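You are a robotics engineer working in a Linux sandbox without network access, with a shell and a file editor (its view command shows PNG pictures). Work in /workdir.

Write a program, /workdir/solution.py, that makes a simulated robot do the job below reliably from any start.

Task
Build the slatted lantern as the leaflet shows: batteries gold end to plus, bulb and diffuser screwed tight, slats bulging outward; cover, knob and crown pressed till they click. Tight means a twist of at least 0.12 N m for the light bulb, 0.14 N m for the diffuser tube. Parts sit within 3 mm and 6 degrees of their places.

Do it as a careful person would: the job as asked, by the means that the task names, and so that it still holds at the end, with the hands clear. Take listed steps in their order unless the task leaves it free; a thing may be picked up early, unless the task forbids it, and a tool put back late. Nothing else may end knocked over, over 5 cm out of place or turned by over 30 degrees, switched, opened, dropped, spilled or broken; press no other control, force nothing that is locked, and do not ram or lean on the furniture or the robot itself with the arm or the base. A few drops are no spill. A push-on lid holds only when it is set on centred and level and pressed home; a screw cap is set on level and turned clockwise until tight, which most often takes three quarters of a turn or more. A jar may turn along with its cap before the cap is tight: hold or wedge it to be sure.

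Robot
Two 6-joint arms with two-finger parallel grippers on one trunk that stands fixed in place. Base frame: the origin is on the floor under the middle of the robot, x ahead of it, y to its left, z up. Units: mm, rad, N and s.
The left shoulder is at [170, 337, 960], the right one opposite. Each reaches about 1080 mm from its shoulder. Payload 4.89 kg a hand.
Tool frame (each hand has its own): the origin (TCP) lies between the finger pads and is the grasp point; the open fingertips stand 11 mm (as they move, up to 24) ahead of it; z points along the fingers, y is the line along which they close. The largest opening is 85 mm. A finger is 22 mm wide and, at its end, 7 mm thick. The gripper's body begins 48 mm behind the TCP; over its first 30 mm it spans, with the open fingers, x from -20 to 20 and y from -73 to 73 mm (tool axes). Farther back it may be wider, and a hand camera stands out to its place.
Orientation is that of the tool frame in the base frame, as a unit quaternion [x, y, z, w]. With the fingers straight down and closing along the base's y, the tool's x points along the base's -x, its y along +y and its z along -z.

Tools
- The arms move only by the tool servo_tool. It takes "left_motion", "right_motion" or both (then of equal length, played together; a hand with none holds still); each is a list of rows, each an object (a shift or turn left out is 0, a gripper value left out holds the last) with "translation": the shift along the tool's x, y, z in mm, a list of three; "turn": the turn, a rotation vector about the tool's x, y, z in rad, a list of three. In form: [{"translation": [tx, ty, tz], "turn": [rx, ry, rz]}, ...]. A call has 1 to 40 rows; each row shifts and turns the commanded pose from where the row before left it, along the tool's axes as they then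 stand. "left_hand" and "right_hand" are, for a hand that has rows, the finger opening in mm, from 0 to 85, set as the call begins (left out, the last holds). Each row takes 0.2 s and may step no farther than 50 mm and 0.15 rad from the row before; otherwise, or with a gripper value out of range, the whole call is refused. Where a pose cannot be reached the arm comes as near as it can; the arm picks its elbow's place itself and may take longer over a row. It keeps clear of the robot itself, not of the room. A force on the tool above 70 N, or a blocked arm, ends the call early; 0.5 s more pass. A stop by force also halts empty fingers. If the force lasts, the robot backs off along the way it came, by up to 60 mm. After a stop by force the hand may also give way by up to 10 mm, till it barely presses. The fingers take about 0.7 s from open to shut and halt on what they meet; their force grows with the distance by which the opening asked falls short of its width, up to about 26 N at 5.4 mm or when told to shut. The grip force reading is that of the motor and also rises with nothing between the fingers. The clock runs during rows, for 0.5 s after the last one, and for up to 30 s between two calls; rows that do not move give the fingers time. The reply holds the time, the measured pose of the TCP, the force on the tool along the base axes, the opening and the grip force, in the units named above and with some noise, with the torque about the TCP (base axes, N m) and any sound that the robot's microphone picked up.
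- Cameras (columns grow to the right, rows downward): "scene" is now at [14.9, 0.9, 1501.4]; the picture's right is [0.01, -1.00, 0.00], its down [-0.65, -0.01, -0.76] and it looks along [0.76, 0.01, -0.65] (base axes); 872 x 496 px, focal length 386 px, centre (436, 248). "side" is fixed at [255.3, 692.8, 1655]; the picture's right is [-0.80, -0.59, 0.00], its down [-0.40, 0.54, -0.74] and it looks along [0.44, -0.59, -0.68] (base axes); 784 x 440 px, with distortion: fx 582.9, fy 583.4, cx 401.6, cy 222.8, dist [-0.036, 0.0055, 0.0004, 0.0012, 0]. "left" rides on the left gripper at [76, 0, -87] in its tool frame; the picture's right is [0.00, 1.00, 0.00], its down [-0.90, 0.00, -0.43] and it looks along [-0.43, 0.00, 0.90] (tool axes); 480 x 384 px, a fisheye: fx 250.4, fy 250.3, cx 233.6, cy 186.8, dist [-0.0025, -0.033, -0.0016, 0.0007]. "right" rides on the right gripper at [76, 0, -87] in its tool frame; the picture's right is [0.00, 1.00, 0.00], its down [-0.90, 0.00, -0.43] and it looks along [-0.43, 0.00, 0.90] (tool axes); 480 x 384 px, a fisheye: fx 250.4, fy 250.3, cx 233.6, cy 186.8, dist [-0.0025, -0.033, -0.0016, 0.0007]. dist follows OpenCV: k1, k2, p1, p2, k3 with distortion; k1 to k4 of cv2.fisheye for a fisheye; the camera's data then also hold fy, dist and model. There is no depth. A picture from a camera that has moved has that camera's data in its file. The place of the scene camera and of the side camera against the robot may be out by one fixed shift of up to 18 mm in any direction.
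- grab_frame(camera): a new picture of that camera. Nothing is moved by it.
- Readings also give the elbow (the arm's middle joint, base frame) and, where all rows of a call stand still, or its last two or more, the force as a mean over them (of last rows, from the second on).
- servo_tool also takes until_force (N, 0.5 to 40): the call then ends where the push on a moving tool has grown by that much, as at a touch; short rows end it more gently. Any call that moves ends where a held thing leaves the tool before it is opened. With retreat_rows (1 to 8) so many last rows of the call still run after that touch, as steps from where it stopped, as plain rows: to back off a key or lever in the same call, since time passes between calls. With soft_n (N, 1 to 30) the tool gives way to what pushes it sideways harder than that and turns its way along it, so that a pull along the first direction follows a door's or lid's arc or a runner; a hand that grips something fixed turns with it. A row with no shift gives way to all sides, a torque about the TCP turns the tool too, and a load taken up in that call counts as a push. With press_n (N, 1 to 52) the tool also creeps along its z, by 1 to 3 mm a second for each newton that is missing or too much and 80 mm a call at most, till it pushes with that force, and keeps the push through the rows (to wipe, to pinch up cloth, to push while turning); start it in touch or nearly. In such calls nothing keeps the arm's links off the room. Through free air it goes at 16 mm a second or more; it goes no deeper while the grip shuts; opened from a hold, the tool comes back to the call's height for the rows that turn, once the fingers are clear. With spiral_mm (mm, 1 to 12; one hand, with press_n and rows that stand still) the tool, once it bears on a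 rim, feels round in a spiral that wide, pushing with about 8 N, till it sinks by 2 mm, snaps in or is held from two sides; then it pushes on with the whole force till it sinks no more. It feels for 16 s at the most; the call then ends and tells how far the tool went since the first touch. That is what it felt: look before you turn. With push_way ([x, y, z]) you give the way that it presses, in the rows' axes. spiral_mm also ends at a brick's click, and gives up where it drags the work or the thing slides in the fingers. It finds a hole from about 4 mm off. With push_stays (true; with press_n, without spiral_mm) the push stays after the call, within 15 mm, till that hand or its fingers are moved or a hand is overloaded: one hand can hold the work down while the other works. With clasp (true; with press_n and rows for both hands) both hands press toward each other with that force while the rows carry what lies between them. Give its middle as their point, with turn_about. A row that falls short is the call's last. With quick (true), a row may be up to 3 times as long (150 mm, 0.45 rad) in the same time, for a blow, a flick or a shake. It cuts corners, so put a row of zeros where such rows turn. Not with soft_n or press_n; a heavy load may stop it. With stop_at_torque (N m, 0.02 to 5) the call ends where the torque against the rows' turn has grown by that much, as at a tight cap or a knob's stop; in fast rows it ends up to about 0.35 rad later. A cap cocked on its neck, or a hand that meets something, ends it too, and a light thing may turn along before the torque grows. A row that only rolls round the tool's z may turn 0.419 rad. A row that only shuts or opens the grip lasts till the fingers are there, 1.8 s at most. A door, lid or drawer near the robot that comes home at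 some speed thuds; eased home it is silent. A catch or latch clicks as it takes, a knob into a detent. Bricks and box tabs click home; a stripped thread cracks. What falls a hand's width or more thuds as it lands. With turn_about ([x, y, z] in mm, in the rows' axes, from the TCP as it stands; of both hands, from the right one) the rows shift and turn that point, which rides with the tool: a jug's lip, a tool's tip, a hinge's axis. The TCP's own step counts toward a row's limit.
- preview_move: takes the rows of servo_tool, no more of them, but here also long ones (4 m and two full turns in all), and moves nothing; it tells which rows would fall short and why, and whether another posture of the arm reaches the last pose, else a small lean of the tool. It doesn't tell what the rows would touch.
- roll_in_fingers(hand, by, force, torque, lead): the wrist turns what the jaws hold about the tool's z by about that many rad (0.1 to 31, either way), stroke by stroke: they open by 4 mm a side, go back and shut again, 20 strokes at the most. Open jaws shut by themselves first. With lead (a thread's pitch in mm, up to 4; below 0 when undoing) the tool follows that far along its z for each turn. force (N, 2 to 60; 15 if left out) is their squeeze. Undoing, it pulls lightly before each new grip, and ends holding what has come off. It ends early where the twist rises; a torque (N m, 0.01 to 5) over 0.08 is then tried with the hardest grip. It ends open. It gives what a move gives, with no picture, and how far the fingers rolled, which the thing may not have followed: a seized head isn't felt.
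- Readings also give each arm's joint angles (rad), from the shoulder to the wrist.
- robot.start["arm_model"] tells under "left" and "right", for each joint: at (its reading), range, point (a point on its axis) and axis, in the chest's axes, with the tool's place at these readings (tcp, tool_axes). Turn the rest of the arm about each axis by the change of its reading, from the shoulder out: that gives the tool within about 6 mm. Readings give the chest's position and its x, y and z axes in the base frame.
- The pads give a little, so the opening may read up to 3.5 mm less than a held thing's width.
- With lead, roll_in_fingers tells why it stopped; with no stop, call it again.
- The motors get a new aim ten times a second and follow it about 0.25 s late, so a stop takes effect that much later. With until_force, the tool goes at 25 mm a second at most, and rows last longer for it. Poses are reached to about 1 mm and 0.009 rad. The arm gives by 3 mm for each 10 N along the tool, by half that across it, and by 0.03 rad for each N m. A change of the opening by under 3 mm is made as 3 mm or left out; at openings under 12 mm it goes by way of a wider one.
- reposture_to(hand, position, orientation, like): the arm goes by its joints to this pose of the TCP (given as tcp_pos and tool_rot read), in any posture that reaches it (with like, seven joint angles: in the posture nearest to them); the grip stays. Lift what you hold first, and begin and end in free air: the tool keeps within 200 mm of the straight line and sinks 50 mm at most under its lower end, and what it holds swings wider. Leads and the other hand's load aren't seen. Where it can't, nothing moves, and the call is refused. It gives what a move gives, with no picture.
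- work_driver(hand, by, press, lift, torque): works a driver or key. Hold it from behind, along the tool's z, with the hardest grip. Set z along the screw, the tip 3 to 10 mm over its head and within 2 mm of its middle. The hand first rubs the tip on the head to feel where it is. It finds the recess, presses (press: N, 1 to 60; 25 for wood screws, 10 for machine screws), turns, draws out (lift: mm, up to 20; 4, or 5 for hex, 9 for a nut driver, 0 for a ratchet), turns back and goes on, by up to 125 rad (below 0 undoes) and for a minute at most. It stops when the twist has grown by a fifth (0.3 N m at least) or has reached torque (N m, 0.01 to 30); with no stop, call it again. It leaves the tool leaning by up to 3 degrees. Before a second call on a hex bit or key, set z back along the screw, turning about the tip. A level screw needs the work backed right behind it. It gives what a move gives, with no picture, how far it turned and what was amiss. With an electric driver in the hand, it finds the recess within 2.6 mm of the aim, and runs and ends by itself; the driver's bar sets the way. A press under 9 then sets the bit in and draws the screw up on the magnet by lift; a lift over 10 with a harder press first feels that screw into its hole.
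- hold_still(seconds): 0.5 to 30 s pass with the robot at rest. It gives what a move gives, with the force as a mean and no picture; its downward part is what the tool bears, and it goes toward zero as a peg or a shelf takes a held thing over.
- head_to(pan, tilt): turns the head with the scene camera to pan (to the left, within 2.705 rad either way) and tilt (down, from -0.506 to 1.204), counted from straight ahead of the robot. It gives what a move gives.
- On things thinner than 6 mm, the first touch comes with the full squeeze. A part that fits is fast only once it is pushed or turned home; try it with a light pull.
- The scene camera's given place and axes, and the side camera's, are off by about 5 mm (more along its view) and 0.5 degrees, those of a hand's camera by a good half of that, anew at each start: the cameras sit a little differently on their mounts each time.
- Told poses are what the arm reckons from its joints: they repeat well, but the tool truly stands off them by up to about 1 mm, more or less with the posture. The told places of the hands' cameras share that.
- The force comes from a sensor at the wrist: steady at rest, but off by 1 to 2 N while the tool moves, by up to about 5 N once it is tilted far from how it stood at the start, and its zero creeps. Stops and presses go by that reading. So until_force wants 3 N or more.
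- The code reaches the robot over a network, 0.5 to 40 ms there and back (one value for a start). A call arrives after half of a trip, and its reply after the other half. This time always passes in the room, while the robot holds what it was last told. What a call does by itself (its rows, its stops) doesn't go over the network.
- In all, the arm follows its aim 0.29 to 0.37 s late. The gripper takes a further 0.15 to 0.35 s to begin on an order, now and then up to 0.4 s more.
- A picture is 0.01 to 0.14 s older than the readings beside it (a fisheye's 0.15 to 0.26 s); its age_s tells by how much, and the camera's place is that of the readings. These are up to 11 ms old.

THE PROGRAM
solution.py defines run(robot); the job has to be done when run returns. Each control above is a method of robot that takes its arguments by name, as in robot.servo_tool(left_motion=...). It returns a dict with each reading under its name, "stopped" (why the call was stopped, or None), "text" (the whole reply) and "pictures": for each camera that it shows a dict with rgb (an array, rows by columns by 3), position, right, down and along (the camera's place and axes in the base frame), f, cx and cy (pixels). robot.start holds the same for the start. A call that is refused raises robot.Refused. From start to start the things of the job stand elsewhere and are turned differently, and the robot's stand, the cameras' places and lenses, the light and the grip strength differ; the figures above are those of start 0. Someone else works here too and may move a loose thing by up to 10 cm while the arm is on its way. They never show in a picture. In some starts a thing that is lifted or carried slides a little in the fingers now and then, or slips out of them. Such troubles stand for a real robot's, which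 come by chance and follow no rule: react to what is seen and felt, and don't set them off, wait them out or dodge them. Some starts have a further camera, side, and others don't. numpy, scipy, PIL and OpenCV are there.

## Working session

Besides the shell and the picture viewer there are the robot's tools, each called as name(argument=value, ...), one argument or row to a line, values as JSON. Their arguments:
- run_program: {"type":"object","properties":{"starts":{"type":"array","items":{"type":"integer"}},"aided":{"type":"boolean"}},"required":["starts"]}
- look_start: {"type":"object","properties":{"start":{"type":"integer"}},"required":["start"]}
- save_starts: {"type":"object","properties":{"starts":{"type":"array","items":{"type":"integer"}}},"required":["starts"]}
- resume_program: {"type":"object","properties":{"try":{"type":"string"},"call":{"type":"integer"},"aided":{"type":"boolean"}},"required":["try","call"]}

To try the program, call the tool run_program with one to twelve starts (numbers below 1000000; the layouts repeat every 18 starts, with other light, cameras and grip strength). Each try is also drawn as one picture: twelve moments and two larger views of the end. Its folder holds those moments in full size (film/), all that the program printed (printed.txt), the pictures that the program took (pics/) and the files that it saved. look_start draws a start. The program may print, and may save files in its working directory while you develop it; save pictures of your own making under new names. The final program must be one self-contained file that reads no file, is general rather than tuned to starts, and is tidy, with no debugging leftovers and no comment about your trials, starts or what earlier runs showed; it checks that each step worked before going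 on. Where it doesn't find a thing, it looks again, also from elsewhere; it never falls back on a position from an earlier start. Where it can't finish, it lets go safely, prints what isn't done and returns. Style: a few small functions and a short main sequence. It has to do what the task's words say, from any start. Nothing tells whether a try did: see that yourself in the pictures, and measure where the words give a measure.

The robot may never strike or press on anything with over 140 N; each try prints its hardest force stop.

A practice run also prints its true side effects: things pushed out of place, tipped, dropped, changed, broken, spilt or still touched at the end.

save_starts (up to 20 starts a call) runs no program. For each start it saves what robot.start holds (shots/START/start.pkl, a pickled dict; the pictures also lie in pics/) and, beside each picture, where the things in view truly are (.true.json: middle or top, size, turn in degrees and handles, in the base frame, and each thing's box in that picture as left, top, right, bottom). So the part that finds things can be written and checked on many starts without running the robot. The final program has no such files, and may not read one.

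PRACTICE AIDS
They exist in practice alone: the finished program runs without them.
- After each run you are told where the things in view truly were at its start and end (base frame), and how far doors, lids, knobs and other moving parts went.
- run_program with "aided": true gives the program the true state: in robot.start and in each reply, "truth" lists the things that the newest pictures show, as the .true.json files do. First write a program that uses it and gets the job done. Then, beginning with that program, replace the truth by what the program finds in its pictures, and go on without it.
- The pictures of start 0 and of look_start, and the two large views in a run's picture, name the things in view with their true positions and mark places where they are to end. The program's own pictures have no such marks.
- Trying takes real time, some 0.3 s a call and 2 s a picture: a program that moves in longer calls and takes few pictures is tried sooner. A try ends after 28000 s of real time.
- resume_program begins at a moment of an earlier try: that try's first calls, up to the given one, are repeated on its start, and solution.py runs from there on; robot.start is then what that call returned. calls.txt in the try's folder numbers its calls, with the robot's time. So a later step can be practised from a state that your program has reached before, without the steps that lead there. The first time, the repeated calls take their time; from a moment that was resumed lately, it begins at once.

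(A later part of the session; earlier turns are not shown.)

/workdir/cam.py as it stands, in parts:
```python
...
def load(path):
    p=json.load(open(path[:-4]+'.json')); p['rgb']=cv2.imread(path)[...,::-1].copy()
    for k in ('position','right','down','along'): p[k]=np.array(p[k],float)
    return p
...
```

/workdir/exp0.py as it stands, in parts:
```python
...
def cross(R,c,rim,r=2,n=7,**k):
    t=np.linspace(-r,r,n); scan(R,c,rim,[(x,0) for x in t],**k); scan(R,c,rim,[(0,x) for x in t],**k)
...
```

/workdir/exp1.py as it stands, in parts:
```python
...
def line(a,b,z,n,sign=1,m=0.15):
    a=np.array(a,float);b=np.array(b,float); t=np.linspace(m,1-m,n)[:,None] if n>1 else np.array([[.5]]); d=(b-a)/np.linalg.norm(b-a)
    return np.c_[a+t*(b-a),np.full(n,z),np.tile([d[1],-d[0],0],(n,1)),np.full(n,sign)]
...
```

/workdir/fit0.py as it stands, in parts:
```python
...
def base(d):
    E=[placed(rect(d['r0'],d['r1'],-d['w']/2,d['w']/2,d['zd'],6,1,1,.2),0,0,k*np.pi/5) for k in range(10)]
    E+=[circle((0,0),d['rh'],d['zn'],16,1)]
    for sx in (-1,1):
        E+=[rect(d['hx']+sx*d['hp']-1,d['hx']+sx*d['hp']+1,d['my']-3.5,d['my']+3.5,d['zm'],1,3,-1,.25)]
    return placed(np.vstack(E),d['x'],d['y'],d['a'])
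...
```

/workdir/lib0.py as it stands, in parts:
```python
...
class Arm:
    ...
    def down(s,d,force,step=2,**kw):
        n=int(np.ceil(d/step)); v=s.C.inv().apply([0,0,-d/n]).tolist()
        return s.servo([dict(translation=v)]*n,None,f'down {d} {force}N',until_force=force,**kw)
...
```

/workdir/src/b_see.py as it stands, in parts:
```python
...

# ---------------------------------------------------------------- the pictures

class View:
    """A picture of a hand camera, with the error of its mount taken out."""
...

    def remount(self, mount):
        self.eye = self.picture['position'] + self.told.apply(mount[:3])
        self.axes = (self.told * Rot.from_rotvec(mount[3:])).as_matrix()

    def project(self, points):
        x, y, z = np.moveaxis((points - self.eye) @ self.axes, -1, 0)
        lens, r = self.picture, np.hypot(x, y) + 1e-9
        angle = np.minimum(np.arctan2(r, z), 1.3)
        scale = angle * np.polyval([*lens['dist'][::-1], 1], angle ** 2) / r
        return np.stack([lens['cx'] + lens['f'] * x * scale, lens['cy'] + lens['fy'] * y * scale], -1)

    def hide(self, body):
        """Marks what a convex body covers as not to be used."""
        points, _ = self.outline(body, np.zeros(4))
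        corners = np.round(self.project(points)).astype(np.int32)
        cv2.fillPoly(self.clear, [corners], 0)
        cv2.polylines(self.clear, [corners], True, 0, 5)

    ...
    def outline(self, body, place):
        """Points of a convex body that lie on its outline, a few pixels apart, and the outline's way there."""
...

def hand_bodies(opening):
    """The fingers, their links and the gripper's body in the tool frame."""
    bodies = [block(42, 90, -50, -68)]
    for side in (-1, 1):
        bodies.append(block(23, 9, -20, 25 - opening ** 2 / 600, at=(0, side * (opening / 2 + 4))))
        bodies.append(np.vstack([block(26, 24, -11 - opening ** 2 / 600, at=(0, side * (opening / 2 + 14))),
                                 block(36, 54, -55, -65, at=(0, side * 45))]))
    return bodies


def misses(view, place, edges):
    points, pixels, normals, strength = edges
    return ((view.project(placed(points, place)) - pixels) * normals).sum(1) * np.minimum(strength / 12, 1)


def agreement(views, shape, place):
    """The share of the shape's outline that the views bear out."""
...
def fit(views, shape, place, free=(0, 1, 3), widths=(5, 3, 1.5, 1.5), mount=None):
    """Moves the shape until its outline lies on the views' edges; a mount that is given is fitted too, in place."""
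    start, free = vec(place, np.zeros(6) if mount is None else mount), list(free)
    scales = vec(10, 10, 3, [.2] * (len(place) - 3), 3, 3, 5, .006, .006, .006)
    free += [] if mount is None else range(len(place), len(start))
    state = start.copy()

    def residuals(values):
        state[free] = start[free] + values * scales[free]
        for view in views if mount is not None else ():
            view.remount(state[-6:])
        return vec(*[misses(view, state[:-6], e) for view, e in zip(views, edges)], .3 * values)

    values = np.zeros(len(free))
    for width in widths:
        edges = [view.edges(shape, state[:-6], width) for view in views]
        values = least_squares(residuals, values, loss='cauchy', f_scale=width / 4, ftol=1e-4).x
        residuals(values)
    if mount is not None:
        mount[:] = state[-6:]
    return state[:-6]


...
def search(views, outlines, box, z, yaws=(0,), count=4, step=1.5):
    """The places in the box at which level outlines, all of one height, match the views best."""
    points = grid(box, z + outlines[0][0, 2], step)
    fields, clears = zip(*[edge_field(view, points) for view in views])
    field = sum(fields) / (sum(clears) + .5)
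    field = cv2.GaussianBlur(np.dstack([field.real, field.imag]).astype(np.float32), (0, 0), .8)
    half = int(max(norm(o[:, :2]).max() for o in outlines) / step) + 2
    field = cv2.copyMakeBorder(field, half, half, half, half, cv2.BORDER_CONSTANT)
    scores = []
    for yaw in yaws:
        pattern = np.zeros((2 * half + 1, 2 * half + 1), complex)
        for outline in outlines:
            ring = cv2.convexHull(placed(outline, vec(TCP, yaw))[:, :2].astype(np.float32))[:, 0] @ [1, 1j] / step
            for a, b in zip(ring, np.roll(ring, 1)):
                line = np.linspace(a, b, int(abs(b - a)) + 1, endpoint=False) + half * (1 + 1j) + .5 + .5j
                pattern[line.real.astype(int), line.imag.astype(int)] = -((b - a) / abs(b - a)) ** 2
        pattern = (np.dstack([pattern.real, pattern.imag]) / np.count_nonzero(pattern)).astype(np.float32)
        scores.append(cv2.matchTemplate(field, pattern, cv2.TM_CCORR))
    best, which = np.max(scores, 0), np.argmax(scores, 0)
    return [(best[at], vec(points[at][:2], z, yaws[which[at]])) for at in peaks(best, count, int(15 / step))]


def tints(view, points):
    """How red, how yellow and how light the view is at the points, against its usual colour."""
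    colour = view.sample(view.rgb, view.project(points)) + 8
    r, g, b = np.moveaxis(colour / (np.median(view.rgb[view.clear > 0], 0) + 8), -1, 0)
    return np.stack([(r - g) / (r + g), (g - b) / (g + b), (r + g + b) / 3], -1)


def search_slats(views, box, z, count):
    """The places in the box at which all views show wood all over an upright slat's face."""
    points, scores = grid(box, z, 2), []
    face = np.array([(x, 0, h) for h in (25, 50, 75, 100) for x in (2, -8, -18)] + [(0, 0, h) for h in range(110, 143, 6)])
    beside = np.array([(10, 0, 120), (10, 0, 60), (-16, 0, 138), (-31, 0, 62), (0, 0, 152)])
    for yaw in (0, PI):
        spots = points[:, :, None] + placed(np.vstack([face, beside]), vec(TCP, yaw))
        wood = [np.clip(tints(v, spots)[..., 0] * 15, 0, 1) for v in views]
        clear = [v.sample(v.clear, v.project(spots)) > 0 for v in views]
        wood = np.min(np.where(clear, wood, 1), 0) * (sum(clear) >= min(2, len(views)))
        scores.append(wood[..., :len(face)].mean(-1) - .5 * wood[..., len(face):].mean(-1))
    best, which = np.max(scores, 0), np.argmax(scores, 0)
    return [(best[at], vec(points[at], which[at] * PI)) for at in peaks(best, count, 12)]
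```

```bash
cd /workdir && cat > src/a_arm.py <<'E'
"""Builds the slatted lantern: the right hand fits the parts from the tray, the left hand the slats.

Lengths are in mm, angles in rad. The hand frame has the base's axes when the fingers point down and close
along y. A place is (x, y, z, yaw, tilt about x, tilt about y); that of a part is the middle of its underside.
"""
from collections import namedtuple

import cv2
import numpy as np
from scipy.optimize import least_squares
from scipy.spatial.transform import Rotation as Rot

PI = np.pi
UP = np.array([0., 0., 1.])
TCP = np.zeros(3)
FINGERTIPS = -24.3 * UP
DOWN = Rot.from_quat([0, 1, 0, 0])
CAMERA, CAMERA_AXES = np.array([-76., 0., 87.]), DOWN * Rot.from_euler('YZ', [-.4445, PI / 2])
TABLE, TRAY, CEILING = 740, 4, 965


class Trouble(Exception):
    """A step did not work."""


# ---------------------------------------------------------------- geometry

def vec(*parts):
    return np.hstack(parts).astype(float)


def norm(v):
    return np.linalg.norm(v, axis=-1)


def heading(angle):
    return vec(np.cos(angle), np.sin(angle), 0)


def nearest(angle, to, period=2 * PI):
    """The angle, give or take whole periods, that lies nearest to another."""
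    return angle + period * np.round((to - angle) / period)


def at(point, yaw=0, tilt=(0, 0)):
    return vec(point, yaw, tilt)


def above(place, z):
    return vec(place[:2], z, place[3:])


def attitude(place):
    return Rot.from_rotvec(vec(place[4:], 0)) * Rot.from_rotvec(place[3] * UP)


def placed(points, place):
    return attitude(place).apply(points) + place[:3]


def as_place(point, R, yaw=0):
    """The place of a point and a rotation, its yaw counted near the one given."""
    up = R.apply(UP)
    tilt = np.cross(UP, up) / np.sinc(np.arccos(min(up[2], 1)) / PI)
    return at(point, nearest((Rot.from_rotvec(-tilt) * R).as_rotvec()[2], yaw), tilt[:2])


def joined(outer, inner):
    """Where something is that has the inner place in the frame of the outer."""
    return as_place(placed(inner[:3], outer), attitude(outer) * attitude(inner), outer[3] + inner[3])


def inverse(place):
    back = attitude(place).inv()
    return as_place(-back.apply(place[:3]), back, -place[3])


# ---------------------------------------------------------------- the arms

class Arm:
    """One arm. It takes a tip, which is a point of the hand frame, to places."""

    def __init__(self, robot, name):
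        self.robot, self.name, self.side = robot, name, 1 if name == 'left' else -1
        self.root = vec(robot.start['arm_model'][name]['point'][0]) + robot.start['chest position']
        self.mount, self.held, self.clicks = np.zeros(6), None, 0
        self.read(robot.start)
        self.aim = self.place

    def read(self, reply):
        value = {key[len(self.name) + 1:]: reply[key] for key in reply if key.startswith(self.name + '_')}
        wound = self.side * (value['joint angles'][6] - value['joint angles'][0])
        self.place = as_place(value['tcp_pos'], Rot.from_quat(value['tool_rot']) * DOWN.inv(), wound)
        self.force, self.twist, self.opening = vec(value['wrist_force']), value['ft_torque'][2], value['opening']
        self.stopped = reply.get('stopped') or ''
        self.clicks += any(sound in str(reply.get('heard')) for sound in ('snap', 'click'))

    def azimuth(self, point):
        x, y = point[:2] - self.root[:2]
        return np.arctan2(y, x) + self.side * np.arcsin(134 / np.hypot(x, y))

    def wound(self, place):
        """The place with its yaw counted within the last joint's range."""
        return at(place[:3], nearest(place[3], self.azimuth(place)), place[4:])

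    def spare(self, place, tip=TCP):
        """How much of the reach is left with the tip at a place."""
        wrist, fingers = placed(242 * UP - tip, place), attitude(place).apply(-UP)
        across = heading(self.azimuth(wrist) + PI / 2)
        link = np.cross(fingers, across)
        return 817 - norm(np.cross(wrist - 100 * link / norm(link) - self.root, across))

    def leaning(self, place, tip=TCP, way=None, margin=6):
        """The place, with the fingers leant outward, or along a given way, as far as it takes to reach it."""
        axis = heading((self.azimuth(place) if way is None else way) - PI / 2)[:2]
        for lean in np.arange(0, .7, .01):
            leant = at(place[:3], place[3], place[4:] + lean * axis)
            if self.spare(leant, tip) > margin:
                return leant
        raise Trouble(f'the {self.name} arm cannot reach {place[:3].round()}')

    def servo(self, rows, opening=None, **options):
        """Plays rows, given as places in the frame of the hand as it then stands."""
        motion = [dict(translation=DOWN.apply(row[:3]).tolist(), turn=DOWN.apply(attitude(row).as_rotvec()).tolist())
                  for row in rows]
        if opening is not None:
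            options[self.name + '_hand'] = opening
        reply = self.robot.servo_tool(**{self.name + '_motion': motion}, **options)
        self.read(reply)
        for row in rows:
            self.aim = joined(self.aim, row)
        if self.stopped or 'press_n' in options or 'out of reach' in reply['text']:
            self.aim = self.place
        if self.held is not None and 'left the tool' in self.stopped:
            raise Trouble(f'the {self.held[0]} slipped out of the fingers')

    def rows(self, place, tip, step):
        """Rows that take the tip along a straight line."""
        start = joined(self.aim, at(tip))
        count = int(max(norm((place - start)[:3]) / step, norm((place - start)[3:]) / .14)) + 1
        while True:
            path = [self.aim] + [joined(self.leaning(p, tip), at(-tip)) for p in np.linspace(start, place, count + 1)[1:]]
            rows = [joined(inverse(a), b) for a, b in zip(path, path[1:])]
            if all(norm(row[:3]) < 48 and norm(row[3:]) < .145 for row in rows):
                return rows
            count += 1 + count // 5

    def move(self, place, tip=TCP, opening=None, step=45, rest=0):
        rows = self.rows(place, tip, step) + [at(TCP)] * rest
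        for i in range(0, len(rows), 40):
            self.servo(rows[i:i + 40], opening)
            if self.stopped:
                raise Trouble(f'the {self.name} hand was stopped: {self.stopped}')

    def shift(self, by, opening=None, step=45, rest=0, **options):
        """Shifts the hand without turning it; the options are those of servo_tool."""
        count = min(int(norm(by) / step) + 1, 40 - rest)
        self.servo([at(attitude(self.aim).inv().apply(by / count))] * count + [at(TCP)] * rest, opening, **options)

    def settle(self, place, tip=TCP, opening=None):
        """Moves in free air, then corrects by the readings until the tip is at the place."""
        self.move(place, tip, opening, rest=2)
        if norm((self.place - self.aim)[3:]) > .008:
            self.aim = self.place
            self.move(place, tip, rest=2)
        for _ in range(4):
            miss = place[:3] - placed(tip, self.place)
            if norm(miss * [1, 1, .4]) < .3:
                break
            self.shift(miss, rest=2)
        self.aim = self.aim + at(placed(tip, self.place) - placed(tip, self.aim))

    def rise(self, z=CEILING):
        if self.aim[2] < z - 1:
            self.move(above(self.aim, z))

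    def grip(self, opening):
        self.servo([at(TCP)], opening)

    def look(self):
        return View(self.robot.grab_frame(camera=self.name)['pictures'][self.name], self.mount, self.opening)

    def park(self):
        self.rise()
        self.move(at((450, self.side * 450, 1050)))
E
python3 - <<'E'
s=open('/workdir/src/b_see.py').read()
a=s.index('# ---------------------------------------------------------------- the pictures')
head='''

# ---------------------------------------------------------------- the parts
# A shape is a list of convex bodies, each given by its corners. Posts (x, radius, top) enclose a part.

def circle(radius, *heights, middle=(0, 0)):
    return np.array([radius * heading(a) + vec(middle, z) for z in heights for a in np.arange(48) * PI / 24])


def block(length, width, *heights, middle=(0, 0)):
    return np.array([vec(middle, z) + (i * length / 2, j * width / 2, 0) for z in heights for i in (-1, 1) for j in (-1, 1)])


def ball(radius, height):
    return np.vstack([circle(radius * np.cos(a), height + radius * np.sin(a)) for a in np.linspace(-1.5, 1.5, 25)])


def blade():
    """A slat: its straight edge is at +x, its bulge at -x."""
    widths = {0: 20, **{z: 31 - .0035 * (z - 66) ** 2 for z in np.linspace(33, 143, 21)}}
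    return np.array([(x, y, z) for z, width in widths.items() for x in (5.2, 5.2 - width) for y in (-2.5, 2.5)])


def hand_bodies(opening):
    """The gripper's body, the fingers and their links."""
    bodies, back = [block(42, 90, 50, 68)], opening ** 2 / 600
    for side in (-1, 1):
        bodies.append(block(23, 9, 20, back - 25, middle=(0, side * (opening / 2 + 4))))
        bodies.append(np.vstack([block(26, 24, 11 + back, middle=(0, side * (opening / 2 + 14))),
                                 block(36, 54, 55, 65, middle=(0, side * 45))]))
    return bodies


# plan: the outline that is searched for; skin: points that show the tint; hold: the TCP's height in the grip;
# rim, seat: the height over the base's underside at which the part meets its mount, and at which it is home.
Part = namedtuple('Part', 'shape plan skin tint posts hold width rim seat')
PARTS = dict(
    battery=Part([circle(6.8, -24, 24)[:, [2, 0, 1]] + 7 * UP], block(48, 14, 7), block(12, 4, 12), (-.27, .17),
                 [(-16, 10, 14), (0, 10, 14), (16, 10, 14)], 29, 13.9, 33, 21.5),
    knob=Part([circle(11, 17)], circle(11.5, 17), circle(6, 17), (.115, .44), [(0, 12.5, 17)], 30, 24.9, 32, 20.5),
    cover=Part([block(64.3, 45.6, 20), block(64.3, 45.6, 0, 20)], block(65, 46, 20), circle(15, 20), (0, -.02),
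               [(-12, 27, 20), (12, 27, 20)], 31, 45.6, 32, 20),
    ring=Part([circle(23.75, 12), circle(14.9, 12)], circle(23.75, 12), circle(19, 12), (0, -.02),
              [(0, 24, 12)], 25.5, 46.8, 66, 48),
    bulb=Part([ball(17.4, 50.7)], circle(18, 51), circle(8, 58), (0, 0), [(0, 17.5, 68)], 59, 34.4, 62.5, 48),
    tube=Part([circle(28.1, 129), circle(25.1, 129), circle(28.1, 0, 129)], circle(27, 129), circle(26.5, 129),
              (.025, .04), [(0, 28, 129)], 114, 56.2, 60, 36),
    crown=Part([circle(68.6, 13), circle(14.8, 22, 36)], circle(68.6, 13), circle(50, 13), (.135, .165),
               [(0, 69, 13), (0, 15, 36)], 42, 29.6, 162, 157),
    slat=Part([block(10.4, 5, 143), blade()], None, np.array([(-4, 0, z) for z in range(100, 136, 5)]), (.125, .14),
              [(-10, 16, 143)], 129, 4.8, 36, 20))

# The base's frame lies under the lantern's axis, with x away from the battery end.
SLOT_ANGLES = np.arange(10) * PI / 5
SLOTS = [placed(block(20.7, 5.6, 36, middle=(56.9, 0)), at(TCP, a)) for a in SLOT_ANGLES]
PLATE = np.vstack([circle(22, 20, middle=(x, y)) for x in (-118, 62) for y in (-60, 60)])
SOCKET = circle(7.1, 66)
BASE_POSTS = [(0, 24, 66), (0, 100, 36), (-85, 85, 40)]
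HOLDER, SHAFT, BAYS = (-109, 28), (-109, -50.3), [(-100.1, 28), (-117.8, 28)]


'''
t=s[a:]
b=t.index('def hand_bodies'); c=t.index('def misses'); t=t[:b]+t[c:]
t=t.replace("self.outline(body, np.zeros(4))","self.outline(body, at(TCP))").replace("vec(TCP, yaw)","at(TCP, yaw)")
t=t.replace("scales = vec(10, 10, 3, [.2] * (len(place) - 3), 3, 3, 5, .006, .006, .006)","scales = vec(10, 10, 3, .2, .03, .03, 3, 3, 5, .006, .006, .006)")
t=t.replace("range(len(place), len(start))","range(6, 12)").replace("state[:-6]","state[:6]").replace("state[-6:]","state[6:]")
t=t.replace("vec(points[at][:2], z, yaws[which[at]])) for at in","at(vec(points[ij][:2], z), yaws[which[ij]])) for ij in").replace("vec(points[at], which[at] * PI)) for at in","at(points[ij], which[ij] * PI)) for ij in").replace("best[at]","best[ij]")
t=t.replace("""    def remount(self""","""    def of_hand(self):
        \"\"\"The same view in the hand frame.\"\"\"
        view = View.__new__(View)
        view.__dict__.update(self.__dict__, told=CAMERA_AXES, picture=dict(self.picture, position=CAMERA))
        view.remount(self.mount)
        return view

    def remount(self""").replace("""        self.eye = self.picture['position'] +""","""        self.mount, self.eye = mount, self.picture['position'] +""")
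open('/workdir/src/b_see.py','w').write(head+t)
E
cat > src/c_job.py <<'E'


# ---------------------------------------------------------------- finding things

class Job:
    """What is known of the table: the base, the parts on it (in its frame) and the loose parts."""

    def __init__(self, robot):
        self.right, self.left = Arm(robot, 'right'), Arm(robot, 'left')
        self.base = self.home = None
        self.fitted, self.loose = [], []

    def missing(self, name):
        return dict(battery=2, slat=10).get(name, 1) - sum(n == name for n, _ in self.fitted)

    def posts(self, loose_only=False):
        """What stands in the way, as rows of x, y, top and radius."""
        things = [(PARTS[name.split()[-1]].posts, place) for name, place in self.loose]
        if not loose_only:
            things += [(PARTS[name].posts, joined(self.base, spot)) for name, spot in self.fitted]
            things.append((BASE_POSTS, self.base))
        return np.array([vec(placed((x, 0, top), place), r) for posts, place in things for x, r, top in posts]).reshape(-1, 4)


def overview(arm, eyes):
    """Pictures of the table from on high."""
    arm.rise()
    views = []
    for x, y in eyes:
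        arm.move(at((x, y, 1170), 0, (0, -.25)), CAMERA, opening=None if arm.held else 85, rest=3)
        views.append(arm.look())
    return views


def base_in(views, z):
    """Searches pictures for the base; gives its place, or None."""
    found = []
    for outlines, yaws in ((SLOTS, np.arange(9) * PI / 45), ([PLATE], np.arange(180) * PI / 90)):
        for _, place in search(views, outlines, (520, 1060, -260, 260), z, yaws, 2):
            for turn in SLOT_ANGLES if outlines is SLOTS else (0, PI):
                start = joined(place, at((-56 * (turn > 0 and outlines is not SLOTS), 0, 0), turn))
                fitted = fit(views, SLOTS + [PLATE], start, widths=(4, 2))
                found.append((agreement(views, SLOTS, fitted) + agreement(views, [PLATE], fitted), fitted))
        score, place = max(found, key=lambda f: f[0])
        if score > 1:
            return at(place[:3], nearest(place[3], 0))


def find_base(job, arm):
    for x in (570, 680, 500):
        place = base_in(overview(arm, [(x, arm.side * 130), (x + 40, arm.side * 20)]), TABLE if job.base is None else job.base[2])
        if place is not None:
            job.base = place
            return
    raise Trouble('the base is not to be seen')


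def calibrate(job, arm):
    """Measures the base from several sides, and with it how the camera truly sits on the hand."""
    find_base(job, arm)
    views = []
    for back, z, yaw, tilt in ((40, 250, 0, (0, 0)), (10, 200, -1.4, (0, 0)), (60, 195, 0, (0, -.5)),
                               (10, 200, 1.4, (0, 0)), (10, 270, 1.4, (.3, 0))):
        arm.move(at(job.base[:3] + (-back, 0, z), yaw, tilt), rest=4)
        views.append(arm.look())
    mount, place = arm.mount.copy(), fit(views, SLOTS, job.base, widths=(8, 5))
    place = fit(views, SLOTS + [SOCKET], place, (0, 1, 2, 3), (6, 4, 2, 1.5, 1.5), mount)
    if min(agreement([view], SLOTS, place) for view in views) < .6:
        raise Trouble('the pictures of the base do not agree')
    arm.mount, job.base = mount, place


def measure_base(job, arm, view):
    """Brings the base's place up to date from one picture."""
    for name, spot in job.fitted:
        view.hide(placed(np.vstack(PARTS[name].shape + [circle(6, 0)]), joined(job.base, spot)))
    if arm.held:
        view.hide(placed(np.vstack(PARTS[arm.held[0]].shape + [circle(6, 0)]), joined(arm.place, arm.held[1])))
    shape = SLOTS + [SOCKET, PLATE]
    place = fit([view], shape, job.base, widths=(6, 3, 1.5, 1.5))
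    if agreement([view], shape, place) < .55:
        find_base(job, arm)
        raise Trouble('the base had moved')
    job.base = place


def tint_of(views, points):
    return np.median([tints(view, points) for view in views], (0, 1))


def candidates(job, views, name, box):
    """Places at which the views show a part, the likeliest first, each with how well they show it."""
    part, z, found = PARTS[name], job.base[2] + TRAY, []
    if name == 'slat':
        hits = search_slats(views, box, z, 16)
    else:
        hits = search(views, [part.plan], box, z, np.arange(30) * PI / 30 if len(part.plan) == 4 else [0], 14)
    for score, place in hits:
        x, y, _ = placed(place[:3], inverse(job.base))
        if -150 < x < 94 and abs(y) < 92 or norm(tint_of(views, placed(part.skin, place))[:2] - part.tint) > .13:
            continue
        place = fit(views, part.shape, place, (0, 1, 3) if name == 'slat' else (0, 1, 2, 3), (3, 2, 1.5))
        found.append((score * agreement(views, part.shape, place), place))
    return sorted(found, key=lambda f: -f[0])


def survey(job, arm, shift=0):
    """Finds the loose parts on this arm's side of the table."""
    x, y = placed((-28, 0, 0), job.home)[:2]
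    views = overview(arm, [(x - 190 + shift, y + arm.side * aside) for aside in (70, 240, 400)])
    box = (x - 260, x + 220, *sorted((y - arm.side * 200, y + arm.side * 520)))
    if arm is job.left:
        box = (x - 260, x + 220, job.base[1] + 95, y + 520)
    job.loose = [thing for thing in job.loose if ('slat' in thing[0]) != (arm is job.left)]
    for name in ['slat'] if arm is job.left else [n for n in PARTS if n != 'slat']:
        for score, place in candidates(job, views, name, box)[:job.missing(name)] if job.missing(name) else ():
            if score < .2:
                break
            if abs(place[2] - job.base[2] - TRAY) < 2.5:
                place[2] = job.base[2] + TRAY
            shade = 'pale ' if tint_of(views, placed(PARTS[name].skin, place))[1] > .14 else 'dark '
            job.loose.append((shade + name if name == 'slat' else name, place))


def fetch(job, arm, name, order):
    """Takes a part off the list of loose ones and gives its place; looks for it if need be."""
    for shift in (None, 0, 90, -70):
        if shift is not None:
            survey(job, arm, shift)
        things = [thing for thing in job.loose if thing[0] == name]
        if things:
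            chosen = min(things, key=lambda thing: order(thing[1]))
            job.loose = [thing for thing in job.loose if thing is not chosen]
            return chosen[1]
    raise Trouble(f'the {name} is not to be seen')


# ---------------------------------------------------------------- handling things

def hand_points(opening):
    return np.vstack(hand_bodies(opening)[1:] + [circle(55, 78)[::4], circle(25, 62, middle=CAMERA[:2])[::6]])


def room(points, posts):
    """How far the points stay from the posts, up to 25 mm."""
    aside = norm(points[:, None, :2] - posts[:, :2]) - posts[:, 3]
    return np.min(np.maximum(aside, points[:, None, 2] - posts[:, 2]), initial=25)


def roomiest(job, arm, point, yaws, opening):
    """Of the yaws, the one that keeps the hand farthest from the loose parts, else the first."""
    places = [arm.wound(at(point, yaw)) for yaw in yaws]
    places = [place for place in places if abs(place[3] - arm.azimuth(point)) < 2.95] or places
    return max(places, key=lambda place: room(placed(hand_points(opening), place), job.posts(True)))[3]


def measure_part(view, name, place):
    part = PARTS[name]
    free = dict(battery=(0, 1, 3), cover=(0, 1, 3), slat=(0, 1, 3, 4)).get(name, (0, 1))
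    place = fit([view], part.shape, place, free, (6, 3, 1.5, 1.5))
    if agreement([view], part.shape, place) < .4:
        raise Trouble(f'the {name} is not where it was seen')
    return place


def gold_forward(view, place):
    """A battery's place, with its x axis toward the gold end."""
    back, front = (tint_of([view], placed(block(6, 4, 12, middle=(x, 0)), place))[0] for x in (-18, 18))
    return place + at(TCP, PI * (back > front))


def pick(job, arm, label, offsets, order=lambda place: place[0]):
    """Grips a loose part, with the hand turned against it by one of the offsets, and lifts it off."""
    name, place = label.split()[-1], fetch(job, arm, label, order)
    part, opening = PARTS[name], PARTS[name].width + (16 if name == 'slat' else 12)
    top = max(post[2] for post in part.posts)

    def grasp(yaw, lift=0):
        point = placed(part.hold * UP, place)
        return arm.leaning(at(point, yaw), way=nearest(yaw, arm.azimuth(point), PI), margin=16) + at(lift * UP)

    arm.rise()
    arm.move(above(grasp(nearest(place[3] + offsets[0], 0, PI)), max(CEILING, place[2] + top + 70)), opening=opening, rest=3)
    view = arm.look()
    place = measure_part(view, name, place)
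    if name == 'battery':
        place = gold_forward(view, place)
    elif name not in ('cover', 'slat'):
        place[3] = arm.azimuth(place) if arm.spare(place + at(part.hold * UP)) < 25 else 0
    offset = roomiest(job, arm, place[:3] + part.hold * UP, place[3] + vec(offsets), opening) - place[3]
    arm.move(above(grasp(place[3] + offset), arm.aim[2]))
    lift = top + 38 - part.hold
    arm.settle(grasp(place[3] + offset, lift))
    place = measure_part(arm.look(), name, place)
    arm.settle(grasp(place[3] + offset, lift - 8))
    arm.shift((8 - lift) * UP, step=5, rest=1, until_force=8)
    if arm.stopped:
        raise Trouble(f'the fingers met something on the way to the {name}')
    spot = joined(inverse(arm.place), place)
    arm.grip(0)
    if abs(arm.opening - part.width) > 2.5:
        raise Trouble(f'the fingers did not close on the {name}')
    arm.held = name, at((spot[0], 0, spot[2]), nearest(0, spot[3], PI), (0, spot[5])), place
    job.gripped = in_hand(arm, arm.look())
    arm.shift(24 * UP, step=8)


def in_hand(arm, view):
    name, spot, _ = arm.held
    return fit([view.of_hand()], PARTS[name].shape, spot, (0, 2, 5), (6, 3, 1.5, 1.5))


def hand_for(arm, goal):
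    """The place to take the held part's underside to, as a tip, so that the part stands as the goal says."""
    return arm.wound(joined(goal, inverse(at(TCP, arm.held[1][3], arm.held[1][4:]))))


def carry(job, arm, goal):
    """Takes the held part to over the goal, no higher than what is in the way asks for."""
    name, spot, _ = arm.held
    tip, end = spot[:3], hand_for(arm, goal)
    start = joined(arm.aim, at(tip))
    points = np.vstack([hand_points(arm.opening) - tip] + [circle(r, 0, middle=(x, 0))[::4] for x, r, _ in PARTS[name].posts])
    points = np.vstack([placed(points, above(place, 0)) for place in np.linspace(start, end, 30)])
    z = max(start[2], end[2])
    while room(points + z * UP, job.posts()) < 18:
        z += 5
    arm.move(above(start, z), tip, step=30)
    arm.move(above(end, z), tip, step=30, rest=3)


def bring(job, arm, spot, hover=10):
    """Brings the held part to just over its spot on the base, by what the camera shows of both; gives that place."""
    part = PARTS[arm.held[0]]
    carry(job, arm, joined(job.base, above(spot, part.rim + hover)))
    measure_base(job, arm, arm.look())
    arm.move(above(hand_for(arm, joined(job.base, spot)), placed(arm.held[1][:3], arm.aim)[2]), arm.held[1][:3])
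    arm.settle(hand_for(arm, joined(job.base, above(spot, part.rim + hover))), arm.held[1][:3])
    view = arm.look()
    job.now = in_hand(arm, view)
    measure_base(job, arm, view)
    return hand_for(arm, joined(job.base, above(spot, part.rim)))


def insert(job, arm, spot, enough, pitch=1.):
    """Lowers the held part onto its mount, feeling round for the way in until it sinks far enough."""
    part, tip = PARTS[arm.held[0]], arm.held[1][:3]
    place = bring(job, arm, spot)
    probes = [TCP] + [pitch * k * heading(a) for k in (1, 2, 3) for a in np.arange(6 * k) * PI / 3 / k]
    for probe in probes:
        arm.settle(place + at(probe + 3 * UP), tip)
        arm.shift((part.seat - part.rim - 4) * UP, step=1.2, until_force=4)
        sunk = place[2] - placed(tip, arm.place)[2]
        if sunk > enough:
            return sunk
        arm.shift((sunk + 3) * UP, step=4)
    raise Trouble(f'the {arm.held[0]} does not go onto its mount')


def let_go(arm, gap=7):
    width = arm.opening
    name, arm.held = arm.held[0], None
    arm.grip(max(width + gap, 15))
    arm.shift((max(post[2] for post in PARTS[name].posts) - PARTS[name].hold + 40) * UP, step=15)


def press(job, arm, point, force, depth=14):
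    """Presses with shut fingers on a point of the base's frame; gives the height at which they end."""
    place = at(placed(point, job.base), arm.aim[3])
    arm.grip(0)
    arm.settle(place + at(depth * UP), FINGERTIPS)
    arm.shift(-(depth + 2 + force * .4) * UP, step=1.5, until_force=force)
    height = placed(FINGERTIPS, arm.place)[2] - job.base[2]
    arm.shift((point[2] + depth - height) * UP, step=8)
    return height


def click_home(job, arm, name, spot, clicks):
    """Presses a part until it has clicked."""
    top = spot[:3] + max(post[2] for post in PARTS[name].posts) * UP
    for force in (16, 26, 38):
        press(job, arm, top, force)
        if arm.clicks > clicks:
            return
    raise Trouble(f'the {name} did not click')


def screw(arm, width, torque, lead):
    """Turns what stands between the fingers until it is tight."""
    for _ in range(3):
        arm.read(arm.robot.roll_in_fingers(hand=arm.name, by=16, force=20, torque=torque, lead=lead))
        arm.aim = arm.place
        if arm.stopped:
            arm.grip(0)
            slack = arm.twist
            arm.servo([at(TCP, -.03)] * 16 + [at(TCP)] * 2, stop_at_torque=torque + .04)
            twist = abs(arm.twist - slack)
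            arm.grip(width + 14)
            if twist > torque - .02:
                return
    raise Trouble('the thread does not get tight')


# ---------------------------------------------------------------- the steps

ROUND = vec(0, .3, -.3, .6, -.6, .9, -.9, 1.2, -1.2, 1.55)


def side_on(job, xy):
    """The hand's yaw, in the base's frame, for the work at the battery end."""
    point = placed(vec(xy, 50), job.base)
    yaws = sorted(job.base[3] + vec(PI / 2, -PI / 2), key=lambda yaw: -np.sin(yaw))
    return roomiest(job, job.right, point, yaws, 40) - job.base[3]


def fit_battery(job, bay):
    arm, spot = job.right, at(vec(bay, PARTS['battery'].seat), -PI / 2)
    pick(job, arm, 'battery', [side_on(job, bay) - spot[3]])
    clicks, tip = arm.clicks, arm.held[1][:3]
    arm.settle(bring(job, arm, spot) + at(5 * UP), tip)
    arm.shift(-17 * UP, step=1.5, until_force=5)
    let_go(arm, 5)
    click_home(job, arm, 'battery', spot, clicks)
    job.fitted.append(('battery', spot))


def fit_cap(job, name, xy):
    arm = job.right
    pick(job, arm, name, ROUND if name == 'knob' else (0, PI))
    spot, clicks = at(vec(xy, PARTS[name].seat), side_on(job, xy) + arm.held[1][3]), arm.clicks
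    insert(job, arm, spot, 3, .8)
    let_go(arm)
    click_home(job, arm, name, spot, clicks)
    job.fitted.append((name, spot))


def on_axis(job, arm, yaw=None):
    """The held part's spot on the lantern's axis, for a yaw of the hand."""
    name, spot, _ = arm.held
    return at(PARTS[name].seat * UP, (arm.aim[3] if yaw is None else yaw) + spot[3] - job.base[3])


def fit_ring(job):
    arm = job.right
    pick(job, arm, 'ring', ROUND)
    spot = on_axis(job, arm)
    insert(job, arm, spot, 4)
    let_go(arm)
    job.fitted.append(('ring', spot))


def fit_bulb(job):
    arm = job.right
    pick(job, arm, 'bulb', ROUND)
    spot = on_axis(job, arm, arm.azimuth(job.base) + 2.6)
    insert(job, arm, spot, 4.5, .8)
    arm.servo([at(TCP, -.2)] * 25, press_n=6)
    arm.held = None
    screw(arm, 35, .17, 2.8)
    arm.shift(50 * UP, step=15)
    job.height = press(job, arm, (spot[2] + 68) * UP, 4)
    job.fitted.append(('bulb', spot))


def fit_tube(job):
    arm, part = job.right, PARTS['tube']
    pick(job, arm, 'tube', ROUND)
    spot = on_axis(job, arm)
    insert(job, arm, spot, 8, 1.3)
    arm.held = None
    arm.grip(76)
    arm.settle(at(placed((part.seat + 5 + part.hold) * UP, job.base), arm.aim[3]))
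    screw(arm, 57, .19, 3)
    arm.shift(50 * UP, step=15)
    job.height = press(job, arm, placed((0, 26.5, spot[2] + 129), at(TCP, arm.aim[3] - job.base[3])), 4)
    job.fitted.append(('tube', spot))


def slat_spot(angle):
    return at(51.9 * heading(angle) + PARTS['slat'].seat * UP, angle + PI)


def fit_slat(job, shade, angle):
    arm, spot = job.left, slat_spot(angle)
    pick(job, arm, shade + ' slat', [0], lambda place: -arm.spare(place))
    insert(job, arm, spot, 6, 1.5)
    let_go(arm, 11)
    job.fitted.append(('slat', spot))


def fit_crown(job):
    arm = job.right
    pick(job, arm, 'crown', ROUND)
    spot, clicks = on_axis(job, arm), arm.clicks
    arm.settle(bring(job, arm, spot) + at(6 * UP), arm.held[1][:3])
    arm.shift(-13 * UP, step=1.2, until_force=5)
    let_go(arm, 12)
    click_home(job, arm, 'crown', spot, clicks)
    job.fitted.append(('crown', spot))


def within_reach(job, base, spots):
    """Whether the arms reach all these places of the TCP in the base's frame, with the fingers straight down."""
    places = [(arm, arm.wound(joined(base, spot))) for arm, spot in spots]
    return all(arm.spare(place) > 16 and (arm is job.right or abs(place[3] - arm.azimuth(place)) < 2.98) for arm, place in places)


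def draw_near(job, spots):
    """Draws the base toward the robot by its neck, as far as it takes to reach the spots."""
    arm = job.right
    if within_reach(job, job.base, spots):
        return
    goal = at(job.base[:3], nearest(0, job.base[3], PI / 5))
    while not within_reach(job, goal, spots) and placed((-28, 0, 0), goal)[0] > job.front - 50:
        goal[0] -= 4
    neck = 76 * UP
    arm.rise()
    arm.move(arm.leaning(at(job.base[:3] + neck, arm.azimuth(job.base))) + at(120 * UP), opening=46, rest=3)
    measure_base(job, arm, arm.look())
    grasp = arm.leaning(at(job.base[:3] + neck, arm.azimuth(job.base)), margin=16)
    arm.settle(grasp + at(28 * UP))
    arm.shift(-28 * UP, step=5, rest=1, until_force=8)
    arm.grip(0)
    if abs(arm.opening - 26) > 2.5:
        raise Trouble('the fingers did not close on the socket')
    arm.move(joined(goal, joined(inverse(job.base), arm.aim)), step=8, rest=2)
    arm.grip(46)
    job.base = goal
    arm.move(arm.aim + at(100 * UP), rest=3)
    measure_base(job, arm, arm.look())


def put_back(job, arm):
    """Sets what the hand holds down where it came from, and takes the hand clear."""
    arm.aim = arm.place
    if arm.held and abs(arm.opening - PARTS[arm.held[0]].width) < 3:
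        _, spot, origin = arm.held
        arm.shift(25 * UP, step=10)
        carry(job, arm, origin + at(22 * UP))
        arm.settle(hand_for(arm, origin + at(20 * UP)), spot[:3])
        arm.shift(-22 * UP, step=2, until_force=5)
    arm.held = None
    arm.grip(min(arm.opening + 8, 85))
    arm.rise()


def attempt(job, arm, step, *details):
    """Does a step; after trouble it frees the hand, looks at the table anew and tries again."""
    for tries_left in (3, 2, 1, 0):
        try:
            return step(job, *details)
        except Trouble as trouble:
            print(f'{step.__name__}: {trouble}')
            put_back(job, arm)
            if not tries_left:
                raise
            if job.home is not None:
                survey(job, arm)


def build(job):
    right, left = job.right, job.left
    right.park()
    attempt(job, left, calibrate, left)
    job.home = job.base
    survey(job, left)
    left.park()
    attempt(job, right, calibrate, right)
    survey(job, right)
    job.front = min(place[0] for _, place in job.loose)
    attempt(job, right, draw_near, [(right, at(vec(xy, 75))) for xy in BAYS + [SHAFT]])
    for bay in BAYS:
        attempt(job, right, fit_battery, bay)
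    attempt(job, right, fit_cap, 'knob', SHAFT)
    attempt(job, right, fit_cap, 'cover', HOLDER)
    attempt(job, right, draw_near, [(right, at(220 * UP))] + [(left, slat_spot(a) + at(165 * UP)) for a in SLOT_ANGLES])
    for step in (fit_ring, fit_bulb, fit_tube):
        attempt(job, right, step)
    right.park()
    for shade, angles in (('pale', SLOT_ANGLES[0::2]), ('dark', SLOT_ANGLES[1::2])):
        for angle in sorted(angles, key=lambda a: left.spare(joined(job.base, slat_spot(a)))):
            attempt(job, left, fit_slat, shade, angle)
    left.park()
    attempt(job, right, fit_crown)
    right.park()


def run(robot):
    job = Job(robot)
    try:
        build(job)
    except Trouble as trouble:
        print(f'Not done: {trouble}. Missing:', [name for name in PARTS if job.missing(name)])
E
cat > src/dev.py <<'E'


# ---- development wrapper (not part of the final program)
import pickle, time, traceback
np.set_printoptions(precision=2, suppress=True, linewidth=200)
LOG, PICS, TRUTH, CLOCK = open('log.txt', 'w'), [], [[]], [0, 0]
def say(*a): print(f'[{CLOCK[0]:.0f}s c{CLOCK[1]} p{len(PICS)-1}]', *a, file=LOG, flush=True)
class Spy:
    def __init__(s, robot): s.r = robot; s.start = robot.start; s.Refused = robot.Refused
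    def __getattr__(s, name):
        def call(**kw):
            r = getattr(s.r, name)(**kw); CLOCK[0] = r.get('time', CLOCK[0]); CLOCK[1] += 1
            if r.get('truth'): TRUTH[0] = r['truth']
            r.pop('truth', None)
            odd = {k: v for k, v in kw.items() if 'motion' not in k and '_hand' not in k}
            if name != 'grab_frame' and (r.get('stopped') or r.get('heard') or odd and 'until_force' not in odd or 'out of reach' in r['text']):
                h = 'left' if 'left_motion' in kw or kw.get('hand') == 'left' else 'right'
                say('   ', name[:5], odd, vec(r[h + '_tcp_pos']), 'F', vec(r[h + '_wrist_force']), 'Tz', r[h + '_ft_torque'][2], 'w', r[h + '_opening'], (r.get('stopped') or '').split(': ')[-1][:36], r.get('heard') or '', 'OOR' * ('out of reach' in r['text']), r.get('fingers rolled', ''))
            return r
        return call
def true_of(name, p):
    T = [t for t in TRUTH[0] if name in t['name'].split()[-1]]
    if not T: return ''
    t = min(T, key=lambda t: norm(vec(t['centre'][:2]) - p[:2])); return f"true {t['centre']} y{t['yaw']:.0f} t{t['tilt']}"
_look = Arm.look
def look(s):
    v = _look(s); PICS.append(dict(pic=dict(v.picture, rgb=cv2.imencode('.png', v.picture['rgb'])[1]), mount=s.mount.copy(), w=s.opening, place=s.place, held=s.held, truth=TRUTH[0], arm=s.name, base=JOB[0].base, fitted=list(JOB[0].fitted), caller=traceback.extract_stack()[-2].name)); return v
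Arm.look = look
JOB = [None]
def wrap(name, after):
    f = globals()[name]
    def g(*a, **k):
        r = f(*a, **k); after(r, *a); return r
    g.__name__ = name; globals()[name] = g
wrap('calibrate', lambda r, job, arm: say('calibrated', arm.name, job.base[:4], arm.mount * [1, 1, 1, 100, 100, 100]))
wrap('survey', lambda r, job, arm, *a: say('survey', ' '.join(f'{n}{p[:3].round().astype(int)}' for n, p in job.loose if ('slat' in n) == (arm.name == 'left'))))
wrap('measure_base', lambda r, job, arm, v: say('  base', job.base[:2], round(job.base[3], 4), f'{agreement([v], SLOTS + [SOCKET, PLATE], job.base):.2f}'))
wrap('measure_part', lambda r, v, n, p: say('  part', n, r, f'{agreement([v], PARTS[n].shape, r):.2f}', true_of(n, r)))
wrap('in_hand', lambda r, arm, v: say('  in hand', (r - arm.held[1])[[0, 2, 5]] * [1, 1, 57], f'{agreement([v.of_hand()], PARTS[arm.held[0]].shape, r):.2f}', 'mine', joined(arm.place, arm.held[1])[:3], true_of(arm.held[0], arm.place)))
wrap('insert', lambda r, job, arm, *a: say('  sunk', round(r, 1)))
wrap('press', lambda r, job, arm, point, force, *a: say('  pressed', force, 'off', round(r - point[2], 1)))
for n in ('fit_battery', 'fit_cap', 'fit_ring', 'fit_bulb', 'fit_tube', 'fit_slat', 'fit_crown', 'draw_near'):
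    wrap(n, lambda r, job, *a, n=n: say('DONE', n, *[x for x in a if isinstance(x, (str, float))]))
_print = print
def print(*a, **k):
    _print(*a, **k)
    if 'file' not in k: say('!!', *a)
_init = Job.__init__
def init(s, robot): _init(s, robot); JOB[0] = s
Job.__init__ = init
_run = run
def run(robot):
    try: _run(Spy(robot))
    finally: pickle.dump(PICS, open('pics.pkl', 'wb'))
E
cat > mk.sh <<'E'
#!/bin/sh
cd /workdir; cat src/a_arm.py src/b_see.py src/c_job.py > solution.py
[ "$1" = final ] || cat src/dev.py >> solution.py
python3 -m py_compile solution.py
E
chmod +x mk.sh; ./mk.sh
cat > off.py <<'E'
import pickle,time,glob,json,sys
for f in ('a_arm','b_see','c_job'): exec(open(f'/workdir/src/{f}.py').read())
from cam import grid as tile, save
def mk(e,m=None):
    p=e['pic']
    if p['rgb'].ndim<3: p=dict(p,rgb=cv2.imdecode(p['rgb'],1))
    return View(p,e.get('mount',np.zeros(6)) if m is None else m,e['w'])
def pics(run): return pickle.load(open(glob.glob(f'/workdir/runs/{run}*/pics.pkl')[0],'rb'))
def overlay(v,items,s=2,crop=None,mask=False):
    im=v.picture['rgb'].copy()
    if mask: im[v.clear==0]=im[v.clear==0]*.7+[40,0,40]
    im=cv2.resize(im,None,fx=s,fy=s,interpolation=cv2.INTER_CUBIC)
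    for shape,place in items:
        for b in shape:
            for u in v.project(placed(v.outline(b,place)[0],place)): cv2.circle(im,tuple(np.round((u+.5)*s-.5).astype(int)),0 if s<2 else 1,(255,0,0),-1)
    if crop is not None:
        c=(v.project(crop[0])*s).astype(int); r=int(crop[1]*s); im=cv2.copyMakeBorder(im,3*r,3*r,3*r,3*r,0)[max(c[1]+2*r,0):c[1]+4*r,max(c[0]+2*r,0):c[0]+4*r]
    return im
np.set_printoptions(precision=2,suppress=True,linewidth=170)
E
cat > t7.py <<'E'
from off import *
import types
for s in (5,2):
    log,T=pickle.load(open(f'runs/012_start{s}/survey.pkl','rb'))
    job=Job(types.SimpleNamespace(start=pickle.load(open(f'shots/{s}/start.pkl','rb'))))
    S=pickle.load(open('S.pkl','rb'))
    for arm in (job.left,job.right):
        ov=[mk(e,S[s,arm.name][0]) for e in log if e['arm']==arm.name and e['tag']=='over']
        t=time.time(); job.base=job.home=base_in(ov[1:],740); print(job.base,time.time()-t)
        overview=lambda a,e:ov
        t=time.time(); survey(job,arm); print([(n,p[:4]) for n,p in job.loose if ('slat' in n)==(arm is job.left)],time.time()-t)
    print(job.right.place,len(job.right.rows(at((900,-100,900),2),-129*UP,45)),side_on(job,HOLDER))
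E
python3 t7.py
```

```text
[755.77  -6.63 740.    -3.14   0.     0.  ] 0.5628244876861572Traceback (most recent call last):
  File "/workdir/t7.py", line 11, in <module>
    t=time.time(); survey(job,arm); print([(n,p[:4]) for n,p in job.loose if ('slat' in n)==(arm is job.left)],time.time()-t)
                   ~~~~~~^^^^^^^^^
  File "<string>", line 110, in survey
  File "<string>", line 30, in overview
  File "<string>", line 151, in move
  File "<string>", line 128, in servo
AttributeError: 'types.SimpleNamespace' object has no attribute 'servo_tool'
```

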